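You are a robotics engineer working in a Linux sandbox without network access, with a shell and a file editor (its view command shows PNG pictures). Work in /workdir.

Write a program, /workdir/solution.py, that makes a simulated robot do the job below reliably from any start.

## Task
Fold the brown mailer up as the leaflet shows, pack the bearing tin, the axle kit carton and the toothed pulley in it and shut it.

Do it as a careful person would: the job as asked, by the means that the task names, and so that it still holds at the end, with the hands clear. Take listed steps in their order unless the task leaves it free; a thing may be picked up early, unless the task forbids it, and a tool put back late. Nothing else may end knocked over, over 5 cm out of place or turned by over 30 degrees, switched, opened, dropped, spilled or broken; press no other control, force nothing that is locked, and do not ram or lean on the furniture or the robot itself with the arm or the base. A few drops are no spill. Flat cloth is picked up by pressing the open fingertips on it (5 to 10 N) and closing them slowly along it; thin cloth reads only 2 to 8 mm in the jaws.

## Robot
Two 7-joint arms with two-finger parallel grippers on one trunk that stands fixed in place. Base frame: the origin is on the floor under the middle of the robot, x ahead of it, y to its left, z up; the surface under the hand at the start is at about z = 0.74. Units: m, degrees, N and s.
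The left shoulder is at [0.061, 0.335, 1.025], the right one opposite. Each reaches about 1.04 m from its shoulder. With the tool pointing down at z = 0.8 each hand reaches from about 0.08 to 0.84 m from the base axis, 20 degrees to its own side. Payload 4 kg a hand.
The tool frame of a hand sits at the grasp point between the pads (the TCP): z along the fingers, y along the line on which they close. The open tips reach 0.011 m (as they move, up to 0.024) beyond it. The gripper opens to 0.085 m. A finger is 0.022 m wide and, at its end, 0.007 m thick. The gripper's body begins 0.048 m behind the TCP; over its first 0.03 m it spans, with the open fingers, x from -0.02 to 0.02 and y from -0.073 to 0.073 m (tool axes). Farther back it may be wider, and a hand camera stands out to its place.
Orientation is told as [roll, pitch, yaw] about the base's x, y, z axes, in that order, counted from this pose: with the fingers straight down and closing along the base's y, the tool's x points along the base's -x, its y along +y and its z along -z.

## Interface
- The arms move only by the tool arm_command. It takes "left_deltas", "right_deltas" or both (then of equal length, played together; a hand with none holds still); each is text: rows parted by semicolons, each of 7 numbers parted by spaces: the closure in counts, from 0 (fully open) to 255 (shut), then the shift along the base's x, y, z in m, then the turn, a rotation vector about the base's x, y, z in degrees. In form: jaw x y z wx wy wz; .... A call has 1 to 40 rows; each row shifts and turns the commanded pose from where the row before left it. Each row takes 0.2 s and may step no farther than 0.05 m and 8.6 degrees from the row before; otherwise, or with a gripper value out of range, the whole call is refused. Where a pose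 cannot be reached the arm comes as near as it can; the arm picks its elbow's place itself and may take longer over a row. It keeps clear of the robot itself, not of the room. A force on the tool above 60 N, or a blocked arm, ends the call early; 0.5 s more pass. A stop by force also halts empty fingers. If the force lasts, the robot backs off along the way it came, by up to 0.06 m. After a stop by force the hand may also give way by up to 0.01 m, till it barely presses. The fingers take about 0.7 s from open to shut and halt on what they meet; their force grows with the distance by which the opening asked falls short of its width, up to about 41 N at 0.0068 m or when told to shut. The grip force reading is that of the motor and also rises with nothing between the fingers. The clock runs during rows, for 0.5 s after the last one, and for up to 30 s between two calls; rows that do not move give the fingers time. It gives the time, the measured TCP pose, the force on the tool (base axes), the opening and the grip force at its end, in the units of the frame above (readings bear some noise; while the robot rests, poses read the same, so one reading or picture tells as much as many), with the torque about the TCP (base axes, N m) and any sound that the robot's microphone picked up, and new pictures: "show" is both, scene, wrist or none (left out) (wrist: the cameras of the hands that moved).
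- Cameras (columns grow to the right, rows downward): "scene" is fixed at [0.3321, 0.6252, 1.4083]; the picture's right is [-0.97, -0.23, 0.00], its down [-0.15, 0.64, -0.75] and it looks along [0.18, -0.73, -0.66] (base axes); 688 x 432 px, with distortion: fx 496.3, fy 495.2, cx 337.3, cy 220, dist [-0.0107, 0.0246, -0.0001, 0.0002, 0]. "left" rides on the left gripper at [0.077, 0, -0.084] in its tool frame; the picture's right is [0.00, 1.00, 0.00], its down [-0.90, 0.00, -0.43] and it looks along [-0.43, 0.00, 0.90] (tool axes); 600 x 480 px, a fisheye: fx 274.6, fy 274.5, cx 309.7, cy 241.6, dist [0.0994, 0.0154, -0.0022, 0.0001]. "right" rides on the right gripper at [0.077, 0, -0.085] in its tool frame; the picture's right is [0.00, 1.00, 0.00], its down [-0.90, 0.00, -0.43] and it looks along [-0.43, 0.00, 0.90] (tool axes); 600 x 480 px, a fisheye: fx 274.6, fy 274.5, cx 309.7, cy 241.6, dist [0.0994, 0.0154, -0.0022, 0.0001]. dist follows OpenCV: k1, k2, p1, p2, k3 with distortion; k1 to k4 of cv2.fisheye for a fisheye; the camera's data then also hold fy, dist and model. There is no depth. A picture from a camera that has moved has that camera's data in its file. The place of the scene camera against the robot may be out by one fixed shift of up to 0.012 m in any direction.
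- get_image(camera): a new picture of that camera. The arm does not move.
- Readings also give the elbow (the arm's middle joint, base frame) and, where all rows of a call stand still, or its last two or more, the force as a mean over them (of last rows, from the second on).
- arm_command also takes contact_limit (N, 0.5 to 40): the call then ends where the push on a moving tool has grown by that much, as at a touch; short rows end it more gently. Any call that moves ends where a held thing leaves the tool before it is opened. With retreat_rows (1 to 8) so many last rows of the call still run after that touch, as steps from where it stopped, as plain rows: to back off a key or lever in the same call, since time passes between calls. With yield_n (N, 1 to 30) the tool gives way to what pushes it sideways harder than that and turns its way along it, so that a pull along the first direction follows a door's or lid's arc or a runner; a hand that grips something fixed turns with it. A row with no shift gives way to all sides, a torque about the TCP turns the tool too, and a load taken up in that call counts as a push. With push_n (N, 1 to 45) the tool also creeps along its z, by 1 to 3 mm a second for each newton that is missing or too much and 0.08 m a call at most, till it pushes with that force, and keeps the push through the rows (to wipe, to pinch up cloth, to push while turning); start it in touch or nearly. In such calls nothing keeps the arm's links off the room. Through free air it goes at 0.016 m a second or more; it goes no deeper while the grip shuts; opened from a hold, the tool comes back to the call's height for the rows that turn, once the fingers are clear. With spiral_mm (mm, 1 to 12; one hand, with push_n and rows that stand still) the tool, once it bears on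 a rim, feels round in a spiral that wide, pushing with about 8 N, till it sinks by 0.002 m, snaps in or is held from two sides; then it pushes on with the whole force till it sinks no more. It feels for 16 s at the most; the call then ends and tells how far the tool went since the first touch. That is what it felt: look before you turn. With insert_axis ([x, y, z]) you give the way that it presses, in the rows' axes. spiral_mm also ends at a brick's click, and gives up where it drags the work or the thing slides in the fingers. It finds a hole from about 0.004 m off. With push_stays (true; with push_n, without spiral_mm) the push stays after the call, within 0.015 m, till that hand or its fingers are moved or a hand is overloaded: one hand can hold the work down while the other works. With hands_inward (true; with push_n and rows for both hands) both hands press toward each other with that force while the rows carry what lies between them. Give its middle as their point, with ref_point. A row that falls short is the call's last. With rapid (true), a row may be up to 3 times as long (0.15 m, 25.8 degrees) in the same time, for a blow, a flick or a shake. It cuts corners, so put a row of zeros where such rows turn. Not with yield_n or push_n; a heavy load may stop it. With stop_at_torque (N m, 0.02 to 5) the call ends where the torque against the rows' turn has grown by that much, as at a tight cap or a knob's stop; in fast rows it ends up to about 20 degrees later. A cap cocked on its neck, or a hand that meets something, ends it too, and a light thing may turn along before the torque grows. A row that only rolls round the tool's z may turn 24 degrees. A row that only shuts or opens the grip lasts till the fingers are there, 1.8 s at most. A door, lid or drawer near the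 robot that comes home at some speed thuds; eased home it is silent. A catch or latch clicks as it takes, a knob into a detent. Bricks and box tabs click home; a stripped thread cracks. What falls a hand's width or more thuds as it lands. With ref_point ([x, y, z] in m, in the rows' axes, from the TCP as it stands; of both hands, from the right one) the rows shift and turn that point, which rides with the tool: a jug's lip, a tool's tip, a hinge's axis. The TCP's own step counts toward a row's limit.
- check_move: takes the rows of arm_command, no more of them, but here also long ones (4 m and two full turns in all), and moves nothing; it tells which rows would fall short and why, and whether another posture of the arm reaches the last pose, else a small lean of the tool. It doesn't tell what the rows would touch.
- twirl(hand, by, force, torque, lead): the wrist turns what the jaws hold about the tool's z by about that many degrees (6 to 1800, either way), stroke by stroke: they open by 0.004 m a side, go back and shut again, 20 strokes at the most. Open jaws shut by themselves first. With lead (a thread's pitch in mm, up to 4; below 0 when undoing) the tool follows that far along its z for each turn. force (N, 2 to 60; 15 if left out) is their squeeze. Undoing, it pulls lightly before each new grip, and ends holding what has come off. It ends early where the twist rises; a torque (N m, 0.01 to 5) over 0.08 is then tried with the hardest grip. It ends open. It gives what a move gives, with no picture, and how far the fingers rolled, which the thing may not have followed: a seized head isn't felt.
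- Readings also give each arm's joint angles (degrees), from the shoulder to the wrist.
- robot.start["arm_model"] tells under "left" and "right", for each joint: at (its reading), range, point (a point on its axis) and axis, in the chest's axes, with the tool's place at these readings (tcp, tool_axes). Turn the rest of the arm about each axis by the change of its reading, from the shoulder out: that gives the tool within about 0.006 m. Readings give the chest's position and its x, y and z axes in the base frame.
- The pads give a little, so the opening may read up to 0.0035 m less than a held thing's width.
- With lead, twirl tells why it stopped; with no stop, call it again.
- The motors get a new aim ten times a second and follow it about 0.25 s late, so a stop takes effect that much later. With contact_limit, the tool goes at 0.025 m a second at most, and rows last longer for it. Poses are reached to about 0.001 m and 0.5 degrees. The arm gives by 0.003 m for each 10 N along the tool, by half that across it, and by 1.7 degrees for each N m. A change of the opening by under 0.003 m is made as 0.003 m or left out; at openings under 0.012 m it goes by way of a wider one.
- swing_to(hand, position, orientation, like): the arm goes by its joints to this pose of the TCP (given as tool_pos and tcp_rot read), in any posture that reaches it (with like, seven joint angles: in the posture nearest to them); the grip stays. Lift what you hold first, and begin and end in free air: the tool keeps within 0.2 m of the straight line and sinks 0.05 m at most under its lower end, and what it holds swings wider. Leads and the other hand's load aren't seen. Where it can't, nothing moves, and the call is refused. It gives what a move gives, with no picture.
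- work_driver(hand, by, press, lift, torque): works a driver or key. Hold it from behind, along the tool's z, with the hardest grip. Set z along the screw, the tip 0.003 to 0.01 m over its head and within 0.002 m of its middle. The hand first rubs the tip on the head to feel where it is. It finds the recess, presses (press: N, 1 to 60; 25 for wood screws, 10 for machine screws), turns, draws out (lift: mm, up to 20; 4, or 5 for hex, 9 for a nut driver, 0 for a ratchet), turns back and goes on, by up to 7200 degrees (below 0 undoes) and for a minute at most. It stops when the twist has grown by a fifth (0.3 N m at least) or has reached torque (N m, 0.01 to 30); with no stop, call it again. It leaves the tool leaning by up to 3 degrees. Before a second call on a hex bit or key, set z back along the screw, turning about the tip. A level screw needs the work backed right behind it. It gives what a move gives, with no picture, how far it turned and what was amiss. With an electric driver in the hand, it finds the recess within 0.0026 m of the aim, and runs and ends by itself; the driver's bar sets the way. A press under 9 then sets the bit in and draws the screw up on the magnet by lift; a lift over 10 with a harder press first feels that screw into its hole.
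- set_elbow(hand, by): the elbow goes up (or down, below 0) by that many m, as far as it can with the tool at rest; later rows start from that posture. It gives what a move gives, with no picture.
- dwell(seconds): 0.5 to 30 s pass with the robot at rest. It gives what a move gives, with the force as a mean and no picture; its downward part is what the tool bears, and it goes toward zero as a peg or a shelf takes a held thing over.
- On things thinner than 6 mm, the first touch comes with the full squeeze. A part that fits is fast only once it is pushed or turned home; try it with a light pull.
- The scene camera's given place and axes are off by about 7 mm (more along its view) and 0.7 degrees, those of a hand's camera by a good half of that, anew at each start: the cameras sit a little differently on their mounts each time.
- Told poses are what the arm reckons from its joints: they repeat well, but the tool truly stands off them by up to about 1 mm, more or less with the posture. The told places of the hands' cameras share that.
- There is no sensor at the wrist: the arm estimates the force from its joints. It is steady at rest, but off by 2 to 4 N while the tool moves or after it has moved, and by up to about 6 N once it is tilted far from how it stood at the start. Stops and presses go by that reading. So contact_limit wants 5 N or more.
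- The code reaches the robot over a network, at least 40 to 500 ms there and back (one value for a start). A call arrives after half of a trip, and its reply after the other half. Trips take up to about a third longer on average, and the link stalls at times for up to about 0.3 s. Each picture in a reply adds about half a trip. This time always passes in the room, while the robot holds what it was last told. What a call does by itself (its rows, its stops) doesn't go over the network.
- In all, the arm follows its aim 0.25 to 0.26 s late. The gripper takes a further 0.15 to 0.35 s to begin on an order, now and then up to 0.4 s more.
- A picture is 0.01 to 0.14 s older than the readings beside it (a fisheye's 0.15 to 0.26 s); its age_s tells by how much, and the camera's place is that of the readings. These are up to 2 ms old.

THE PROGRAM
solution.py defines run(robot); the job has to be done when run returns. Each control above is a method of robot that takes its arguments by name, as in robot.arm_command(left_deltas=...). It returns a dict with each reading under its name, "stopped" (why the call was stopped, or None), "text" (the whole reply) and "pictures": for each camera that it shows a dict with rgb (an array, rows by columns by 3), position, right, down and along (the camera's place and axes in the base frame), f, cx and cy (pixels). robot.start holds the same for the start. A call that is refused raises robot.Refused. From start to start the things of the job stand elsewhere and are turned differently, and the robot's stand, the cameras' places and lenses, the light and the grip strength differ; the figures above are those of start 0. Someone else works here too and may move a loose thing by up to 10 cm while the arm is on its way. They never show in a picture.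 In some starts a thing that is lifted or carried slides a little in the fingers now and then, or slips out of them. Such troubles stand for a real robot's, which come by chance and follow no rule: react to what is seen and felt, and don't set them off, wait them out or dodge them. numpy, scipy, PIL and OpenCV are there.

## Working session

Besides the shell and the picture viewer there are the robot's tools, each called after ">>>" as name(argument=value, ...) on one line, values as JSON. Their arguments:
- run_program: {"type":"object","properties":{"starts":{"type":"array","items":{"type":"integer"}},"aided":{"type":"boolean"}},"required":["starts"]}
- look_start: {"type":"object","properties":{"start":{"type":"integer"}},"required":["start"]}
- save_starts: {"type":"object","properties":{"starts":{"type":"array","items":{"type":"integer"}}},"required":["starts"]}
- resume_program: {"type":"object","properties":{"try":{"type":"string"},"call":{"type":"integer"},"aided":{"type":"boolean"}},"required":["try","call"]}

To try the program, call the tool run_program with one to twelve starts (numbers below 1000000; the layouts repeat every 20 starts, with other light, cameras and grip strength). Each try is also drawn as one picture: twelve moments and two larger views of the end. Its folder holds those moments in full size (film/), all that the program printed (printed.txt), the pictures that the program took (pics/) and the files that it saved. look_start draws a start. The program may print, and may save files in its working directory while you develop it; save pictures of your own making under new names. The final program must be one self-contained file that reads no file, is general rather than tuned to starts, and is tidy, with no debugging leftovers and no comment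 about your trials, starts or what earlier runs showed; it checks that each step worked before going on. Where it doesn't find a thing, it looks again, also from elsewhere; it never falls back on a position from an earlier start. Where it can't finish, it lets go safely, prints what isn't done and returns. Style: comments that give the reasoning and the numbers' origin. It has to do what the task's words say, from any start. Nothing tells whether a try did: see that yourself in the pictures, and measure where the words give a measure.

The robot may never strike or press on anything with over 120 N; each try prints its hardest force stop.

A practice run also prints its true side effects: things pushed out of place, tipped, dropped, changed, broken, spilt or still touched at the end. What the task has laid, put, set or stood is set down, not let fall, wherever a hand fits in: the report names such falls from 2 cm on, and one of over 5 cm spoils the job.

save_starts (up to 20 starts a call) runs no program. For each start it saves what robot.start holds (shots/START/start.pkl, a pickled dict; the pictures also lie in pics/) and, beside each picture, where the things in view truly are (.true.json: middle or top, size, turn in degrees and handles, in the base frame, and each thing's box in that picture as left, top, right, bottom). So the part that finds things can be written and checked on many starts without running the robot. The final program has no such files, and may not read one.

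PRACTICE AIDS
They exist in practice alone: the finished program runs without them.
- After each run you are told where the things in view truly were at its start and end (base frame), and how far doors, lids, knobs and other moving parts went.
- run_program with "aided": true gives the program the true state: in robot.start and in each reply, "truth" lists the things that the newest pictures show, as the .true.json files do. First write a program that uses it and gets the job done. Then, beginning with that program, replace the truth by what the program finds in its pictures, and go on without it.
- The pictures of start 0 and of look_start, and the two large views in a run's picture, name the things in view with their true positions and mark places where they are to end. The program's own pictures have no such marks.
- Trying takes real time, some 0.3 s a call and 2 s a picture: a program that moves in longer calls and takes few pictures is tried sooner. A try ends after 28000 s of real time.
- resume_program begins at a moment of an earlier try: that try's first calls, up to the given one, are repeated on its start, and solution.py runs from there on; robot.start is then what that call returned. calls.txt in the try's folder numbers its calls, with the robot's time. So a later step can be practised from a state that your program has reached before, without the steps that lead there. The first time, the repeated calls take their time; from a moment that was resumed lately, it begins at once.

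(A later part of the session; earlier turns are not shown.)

View /tmp/a.png

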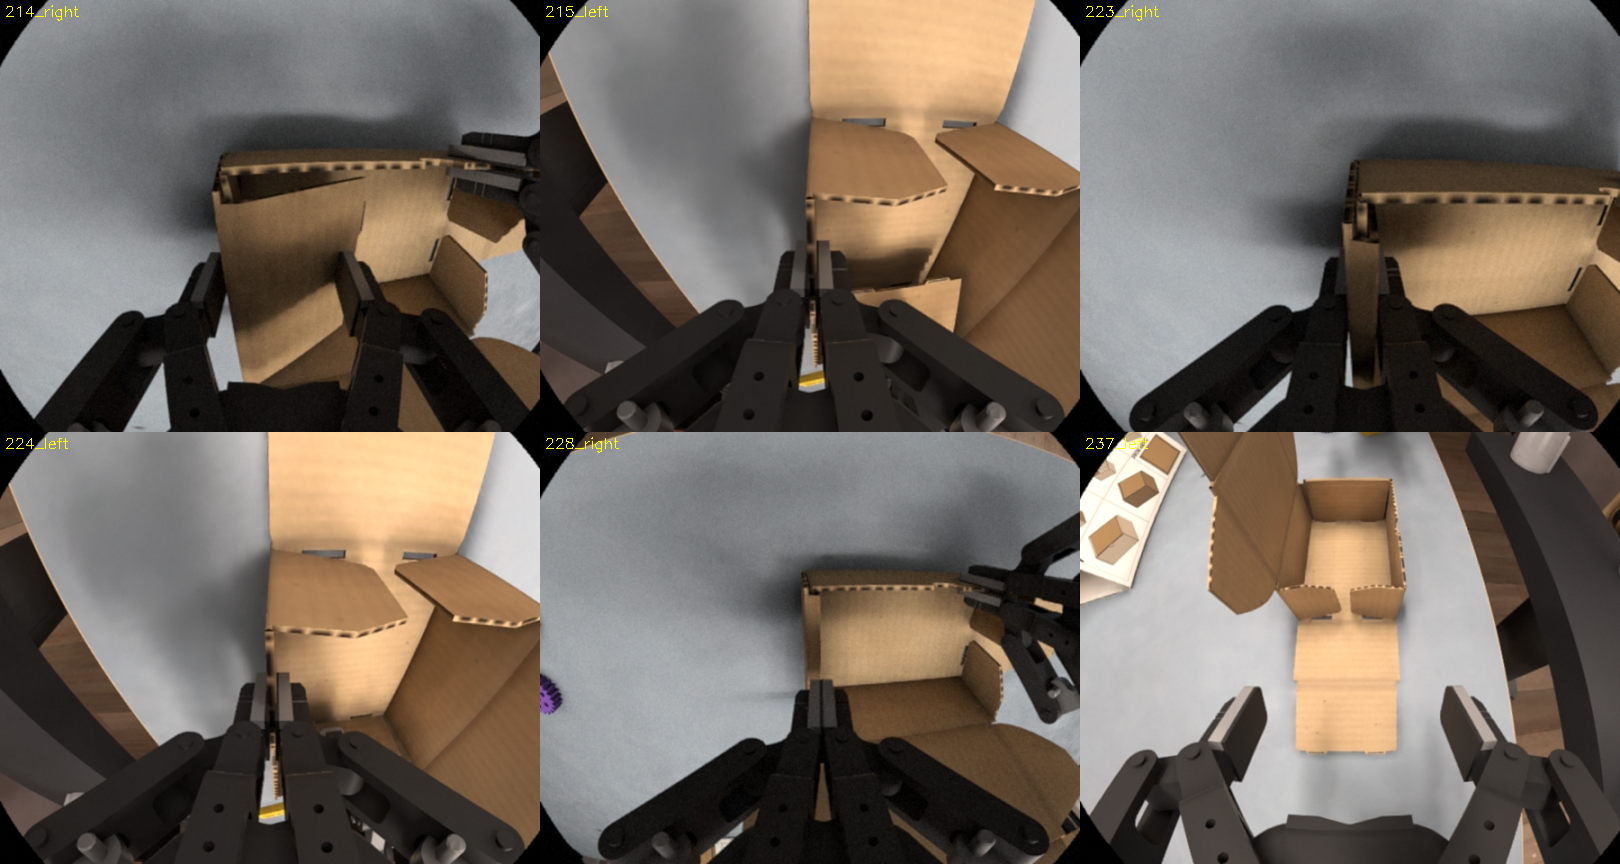

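```bash
cd /workdir; ls runs/030_start3 runs/030_start4; for r in 030_start3 030_start4; do grep -h -A3 -E "STOP.*(force|60)|TROUBLE" runs/$r/printed.txt | cut -c1-1300 | tail -6; done; echo; cut -c1-200 runs/031_start3/joints.txt; cut -c1-200 runs/032_start4/joints.txt
```

```text
runs/030_start3:
calls.txt
film
film.png
log.pkl
pics
printed.txt
solution.py

runs/030_start4:
calls.txt
film
film.png
log.pkl
pics
printed.txt
solution.py
  #81 STOP lift_flap<take_ear stopped in row 18 (right hand): the force on the tool passed its limit at 60 N (the readings are from after the stop); the commanded pose is now the measured one
TROUBLE a move ended early: stopped in row 18 (right hand): the force on the tool passed its limit at 60 N (the readings are from after the stop); the commanded pose is now the measured one [[1.2, 45.7, -32.6, 123.1, -17.3, 5.5, 84.4], [-14.4, 44.1, -55.5, 121.9, 45.9, 26.5, 110.1]] 
  #130 STOP fold_ear<fold_ears stopped in row 18 (left hand): the force on the tool passed its limit at 60 N (the readings are from after the stop); the commanded pose is now the measured one
TROUBLE a move ended early: stopped in row 18 (left hand): the force on the tool passed its limit at 60 N (the readings are from after the stop); the commanded pose is now the measured one [[-35.7, 101.9, -86.3, 67.7, 35.5, 71.6, 172.0], [-36.3, 58.6, -50.2, 113.7, 30.6, 25.1, 64.8]] 

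68 arm_command withdraw<raise_wall [-41  41 -40 111 -28  46 119] [ 263  512 1345] [1 1 1] [-51  50 -59 110  -6  41  97] [ 257 -583 1298] [-2  2  3]
71 arm_command hold_down<take_ear [  0  37 -34 123 -20  14  83] [ 311  338 1363] [2 0 1] [-51  50 -59 110  -6  41  97] [ 256 -583 1298] [-2  1  2]
74 arm_command press<hold_down [  0  45 -33 124 -18   5  85] [ 357  337 1323] [0 1 2] [-51  50 -59 110  -6  41  97] [ 256 -583 1298] [-1  1  2]
75 arm_command press<hold_down [  1  46 -33 124 -18   4  85] [ 362  333 1318] [-1  4 18] [-51  50 -59 110  -6  41  97] [ 256 -583 1298] [-1  2  3]
78 arm_command lift_flap<take_ear [  1  46 -33 124 -18   4  85] [ 361  332 1319] [-1  5 22] [ -5  43 -45 122  49  30 106] [ 344 -362 1334] [-1  0  1]
79 arm_command lift_flap<take_ear [  1  46 -33 124 -18   4  85] [ 361  332 1319] [-1  5 23] [ -3  44 -41 122  52  26 103] [ 350 -351 1329] [-2  0  7]
80 arm_command lift_flap<take_ear [  1  46 -33 124 -18   4  85] [ 361  332 1319] [-1  5 23] [ -1  44 -41 122  52  27 102] [ 351 -343 1328] [-1 -8  4]
81 arm_command lift_flap<take_ear [  1  46 -33 124 -18   4  85] [ 361  332 1319] [-1  5 22] [-12  45 -53 122  47  23 108] [ 345 -399 1327] [-2 -2  2]
82 arm_command take_ear<raise_wall [  1  46 -33 124 -18   4  85] [ 361  332 1318] [-1  5 22] [ 65  34  34 137  67 -17  70] [ 167 -114 1370] [0 0 0]
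83 arm_command withdraw<take_ear [  0  36 -34 122 -18  14  81] [ 306  335 1366] [0 1 1] [ 65  34  34 137  67 -17  70] [ 167 -114 1370] [-1  0  2]
84 arm_command withdraw<take_ear [-42  42 -43 111 -25  44 115] [ 262  522 1340] [2 2 0] [ 65  34  33 137  67 -16  69] [ 167 -115 1370] [-2  1  1]
85 arm_command raise_wall [-25  43 -31 112 -16  32 106] [ 315  458 1334] [1 0 1] [ 65  34  33 137  67 -16  69] [ 167 -115 1370] [-1  1  1]
86 arm_command press<raise_wall [-25  50 -30 113 -15  25 108] [ 348  469 1299] [ 1 -1  1] [ 65  34  33 137  67 -16  69] [ 167 -115 1370] [-1  1  1]
87 arm_command press<raise_wall [-24  50 -30 113 -15  24 107] [ 351  465 1297] [-2  8 20] [ 65  34  33 137  67 -16  69] [ 167 -114 1370] [-1  0  1]
88 arm_command raise_wall [-24  50 -30 113 -15  24 107] [ 352  464 1296] [-1  5 22] [  6  60  23 117  95 -81 -62] [ 423 -296 1235] [-3 -3  4]
89 dwell wait<raise_wall [-24  50 -30 112 -15  24 107] [ 353  464 1296] [-2  5 22] [  7  60  23 117  96 -81 -63] [ 423 -294 1235] [-2 -2  3]
90 arm_command raise_wall [-24  50 -30 112 -15  24 107] [ 353  464 1296] [-2  5 22] [ -4  67  16 119  98 -87   9] [ 448 -361 1186] [ 0 -2  2]
91 arm_command withdraw<raise_wall [-42  44 -43 111 -26  43 117] [ 268  526 1333] [1 1 0] [ -4  68  15 119  98 -87  10] [ 448 -361 1184] [-1  2  3]
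93 arm_command raise_wall [-42  43 -43 112 -26  43 117] [ 268  526 1333] [1 1 0] [ -4  68  15 118  98 -87  10] [ 448 -360 1184] [-2  2  3]
94 arm_command raise_wall [-42  43 -43 112 -26  43 117] [ 268  526 1333] [1 1 1] [-11  65  21 115 109 -92   7] [ 433 -411 1201] [0 2 2]
95 arm_command withdraw<raise_wall [-42  43 -43 112 -26  43 117] [ 268  526 1333] [0 1 1] [ 10  37  34 112 117 -77 -29] [ 313 -293 1359] [-1  1  2]
123 arm_command hold_down<fold_ears [-48  48 -53 112 -14  40 106] [ 262  562 1312] [1 0 1] [-40  54 -57 113  27  32  66] [ 311 -555 1276] [1 2 1]
126 arm_command press<hold_down [-48  48 -53 112 -14  40 106] [ 262  562 1312] [1 1 1] [-38  58 -51 114  30  25  66] [ 337 -553 1249] [1 2 1]
127 arm_command press<hold_down [-48  48 -53 112 -14  40 106] [ 262  562 1312] [1 1 1] [-36  58 -50 114  31  25  65] [ 343 -546 1249] [ 0 -7 22]
130 arm_command fold_ear<fold_ears [-36 102 -86  69  36  70 172] [390 580 947] [4 2 8] [-36  58 -50 114  31  25  65] [ 343 -546 1249] [ 0 -5 22]
131 arm_command fold_ear<fold_ears [ 57  41  23 112  10   9 129] [ 215  102 1342] [-1  1  2] [-36  58 -50 114  31  25  65] [ 344 -546 1249] [ 0 -4 22]
132 dwell wait<fold_ear [ 57  41  23 113  10   9 129] [ 215  102 1342] [-1  1  2] [-36  58 -50 114  31  25  65] [ 344 -546 1249] [ 0 -4 22]
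133 arm_command fold_ear<fold_ears [-51  56 -67 127  55   9 127] [ 268  605 1266] [ 0 -2  2] [-36  58 -50 114  31  24  65] [ 344 -545 1249] [-1 -6 23]
134 arm_command withdraw<fold_ear [-54  55 -67 111   7  40  85] [ 255  612 1270] [ 1 -1  1] [-36  58 -50 114  31  25  65] [ 344 -545 1249] [-1 -5 22]
139 arm_command fold_ear<fold_ears [-20  48 -53 128  61  21 102] [ 351  442 1308] [1 0 1] [-36  58 -50 114  31  24  65] [ 344 -545 1249] [ 0 -5 21]
140 arm_command fold_ear<fold_ears [  2  56 -56  96  45  60 107] [ 406  324 1264] [2 1 2] [-36  59 -50 114  31  25  64] [ 344 -545 1248] [ 0 -4 23]
141 dwell wait<fold_ear [  2  56 -56  96  45  60 107] [ 406  324 1264] [1 1 1] [-36  59 -50 114  31  25  64] [ 344 -545 1248] [ 0 -4 24]
142 arm_command fold_ear<fold_ears [-34  49 -76 112  41  48 123] [ 315  512 1305] [1 0 0] [-36  59 -50 114  31  25  64] [ 344 -545 1248] [ 0 -4 24]
143 arm_command withdraw<fold_ear [-54  55 -66 111   5  40  87] [ 253  612 1271] [ 1 -1  1] [-36  59 -50 114  31  25  64] [ 344 -545 1248] [-1 -4 23]
146 arm_command true_back_wall<fold_ears [-13  80 -37  55 -18  85  18] [ 462  427 1103] [3 0 1] [-36  59 -50 114  31  25  65] [ 345 -545 1248] [ 0 -3 23]
147 dwell wait<true_back_wall [-13  80 -37  55 -18  85  18] [ 462  427 1102] [3 0 1] [-36  59 -50 114  31  25  65] [ 345 -545 1248] [ 0 -3 23]
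148 arm_command true_back_wall<fold_ears [-16  86 -34  36 -15 103  21] [ 461  455 1054] [ 4 -1  1] [-36  59 -50 114  31  25  65] [ 345 -545 1248] [-1 -4 24]
149 arm_command withdraw<true_back_wall [-53  55 -66 111   6  40  86] [ 255  609 1273] [ 2 -1  2] [-36  59 -50 114  31  25  65] [ 345 -545 1248] [ 0 -3 23]
152 arm_command withdraw<fold_ears [-53  55 -66 111   6  40  86] [ 256  608 1273] [2 0 2] [-55  60 -72 112  17  39  75] [ 259 -634 1237] [0 3 2]
```

```bash
cd /workdir; ls -ld --time-style=full-iso runs/03*/calls.txt runs/03*/solution.py | awk '{print $7,$9}'; nproc; cat src/dry.py; tail -5 runs/032_start4/calls.txt; ls runs/032_start4/film
```

```text
00:00:00.000000000 runs/030_start19/calls.txt
22:43:13.863729232 runs/030_start19/solution.py
00:00:00.000000000 runs/030_start3/calls.txt
22:43:12.669789758 runs/030_start3/solution.py
00:00:00.000000000 runs/030_start4/calls.txt
22:43:13.759150638 runs/030_start4/solution.py
00:00:00.000000000 runs/030_start8/calls.txt
22:43:13.098531919 runs/030_start8/solution.py
00:00:00.000000000 runs/031_start3/calls.txt
22:59:23.236872938 runs/031_start3/solution.py
00:00:00.000000000 runs/032_start4/calls.txt
23:05:48.318081603 runs/032_start4/solution.py
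00:00:00.000000000 runs/033_start19/calls.txt
23:17:59.781657937 runs/033_start19/solution.py
2
"""dry run on a mock robot with mock eyes: dry.py START FIRST LAST"""
import sys,pickle,json,types; sys.path[:0]=['/workdir/dev']
import numpy as np, clear as C
from scipy.spatial.transform import Rotation as Rot
from scipy.spatial import cKDTree
S=types.ModuleType('S'); exec(compile(''.join(open('/workdir/src/'+f).read() for f in('p1_shape.py','p2_arms.py','p3_eyes.py','p4_moves.py','p5_job.py')),'sol','exec'),S.__dict__)
short=lambda k:''.join(w[0] for w in k.split()).upper() if ' ' in k else k
N=int(sys.argv[1]); first=int(sys.argv[2]); last=int(sys.argv[3]); T={}
for c in ('scene','left','right'): T.update({x['name']:x for x in json.load(open(f'/workdir/shots/{N}/pics/000_{c}.true.json'))['things']})
tf=lambda n:S.Frame(1000*T[n]['centre'][0],1000*T[n]['centre'][1],T[n]['yaw'])
class Eyes:
    def __init__(s,robot,box): s.box=box; s.table_edge=240; s.leaflet_x=760; s.n=0
    def pictures(s,hands=S.SIDE): m.t+=1.2*len(hands); return list(hands)
    def survey(s,v): s.box.frame=tf('brown mailer'); return True
    def find_item(s,i,v,floor=0):
        if floor: sl=S.SLOTS[i.name]; s.n+=1; d=OFF if s.n%2 else(0,0); i.frame=S.Frame(*s.box.frame.to_base([sl.u+d[0],sl.v+d[1],0])[:2],0)
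        i.frame=i.frame or tf(i.name); return True
    def spot_item(s,i,v,floor=0): return s.box.frame.origin
    def follow_mailer(s,v,c): return True
    def peek(s): pass
OFF=eval(sys.argv[4]) if len(sys.argv)>4 else (0,0)
S.Eyes=Eyes
class Mock:
    def __init__(s):
        s.start=pickle.load(open(f'/workdir/shots/{N}/start.pkl','rb')); s.t=0
        s.p={h:np.array(s.start[h+'_tool_pos']) for h in ('left','right')}; s.R={h:Rot.from_euler('xyz',s.start[h+'_tcp_rot'],degrees=True).as_matrix()@S.STRAIGHT_DOWN for h in s.p}; s.g={h:85. for h in s.p}
    def pose(s,h): return S.Pose(1000*s.p[h]+s.R[h][:,2]*S.reach(s.g[h]),s.R[h],s.g[h])
    def read(s):
        r={'stopped':None,'text':'heard: click','time_s':s.t}
        for h in s.p: r.update({h+'_tool_pos':s.p[h],h+'_tcp_rot':Rot.from_matrix(s.R[h]@S.STRAIGHT_DOWN).as_euler('xyz',degrees=True),h+'_finger_gap':s.g[h]/1000,h+'_wrist_force':[0,0,0],h+'_joint angles':[]})
        return r
    def dwell(s,seconds): s.t+=seconds; return s.read()
    def swing_to(s,hand,position,orientation,like): s.p[hand]=np.array(position); s.R[hand]=Rot.from_euler('xyz',orientation,degrees=True).as_matrix()@S.STRAIGHT_DOWN; return s.read()
    def arm_command(s,left_deltas=None,right_deltas=None,**kw):
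        f=sys._getframe(1); st=[]
        while f.f_code.co_name!='<module>':
            if f.f_code.co_name not in('move','go','go_both','<lambda>','attempt'): st.append(f.f_code.co_name)
            f=f.f_back
        rows={h:[list(map(float,r.split())) for r in d.split(';')] for h,d in (('left',left_deltas),('right',right_deltas)) if d}
        n=len(next(iter(rows.values()))); worst={}; s.t+=.2*n+.8
        def note(key,val,txt):
            if key not in worst or val<worst[key][0]: worst[key]=(val,txt)
        for i in range(n):
            for h,v in rows.items():
                r=v[i]; assert np.linalg.norm(r[1:4])<=.05 and np.linalg.norm(r[4:])<=8.6,r
                s.p[h]=s.p[h]+r[1:4]; s.R[h]=Rot.from_rotvec(np.radians(r[4:])).as_matrix()@s.R[h]; s.g[h]=min(85,85.2*(1-r[0]/255))
            F=job.box.frame or S.Frame(2000,0,0); P={h:s.pose(h).in_frame(F) for h in s.p}
            for h in rows:
                k=1 if h=='right' else -1; d=S.stretch(k,s.pose(h)); hd=S.heading_of(k,s.R[h])
                if d<260 or d>705: note(h[0]+' stretch',d,'%.0f'%d)
                if hd<-15 or hd>290: note(h[0]+' heading',hd,'%.0f'%hd)
                if P[h].tip[2]<330 and st[0]!='square_up':
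                    for d,part,thing in C.clearance(P[h],job.box.angles):
                        if d<7 and (part not in('pad','back') or st[0] in('put_in','drag','withdraw','lies_inside') and thing!='table'): note(h[0]+' '+short(thing),d,'%.0f/%s@%d'%(d,part,i))
            if np.linalg.norm(P['left'].tip-P['right'].tip)<450:
                d=cKDTree(np.vstack(list(C.world(P['left']).values()))).query(np.vstack(list(C.world(P['right']).values()))[::3])[0].min()
                if d<30: note('HANDS',d,'%.0f@%d'%(d,i))
        if worst: print('  ','<'.join(st[:2]),n,' '.join(k+'='+v[1] for k,v in worst.items()))
        r=s.read()
        if st[:2]==['withdraw','take_ear']: r['right_finger_gap']=.0032
        if st[0] in('take_front_wall','fold_wing'):
            for h in rows: r[h+'_finger_gap']=max(r[h+'_finger_gap'],.0032 if st[0][0]=='t' else .0052)
        if st[0] in('pick','park','put_in'):
            for h in rows: r[h+'_finger_gap']+=.009*(s.g[h]<45)
        return r
m=Mock(); job=S.Job(m)
for i,(name,step) in enumerate(job.steps()):
    if i==first>1:
        job.box.frame=job.workplace
        for it,p in zip(job.items,((420,370,0),(430,-400,0),(540,-370,0))): it.frame=S.Frame(*p)
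        A=job.box.angles
        if first>=4: A.update({'back wall':84,'front wall':86})
        if first>=6: A.update({n:95 for n in S.PANELS if 'ear' in n}); A.update({'back wall':86,'front wall':72})
        if first>=8: A.update({n:90 for n in S.PANELS if 'ear' in n or 'wall' in n}); A['lid']=2
    if i==0 or first<=i<=last: print('==',name); step()
print('time',m.t)
148 451.2 s arm_command
149 456.3 s arm_command
150 456.8 s get_image
151 457.5 s get_image
152 461.4 s arm_command
00_0s.png
01_22s.png
02_48s.png
03_66s.png
04_95s.png
05_115s.png
06_164s.png
07_197s.png
08_255s.png
09_307s.png
10_391s.png
11_462s.png
```

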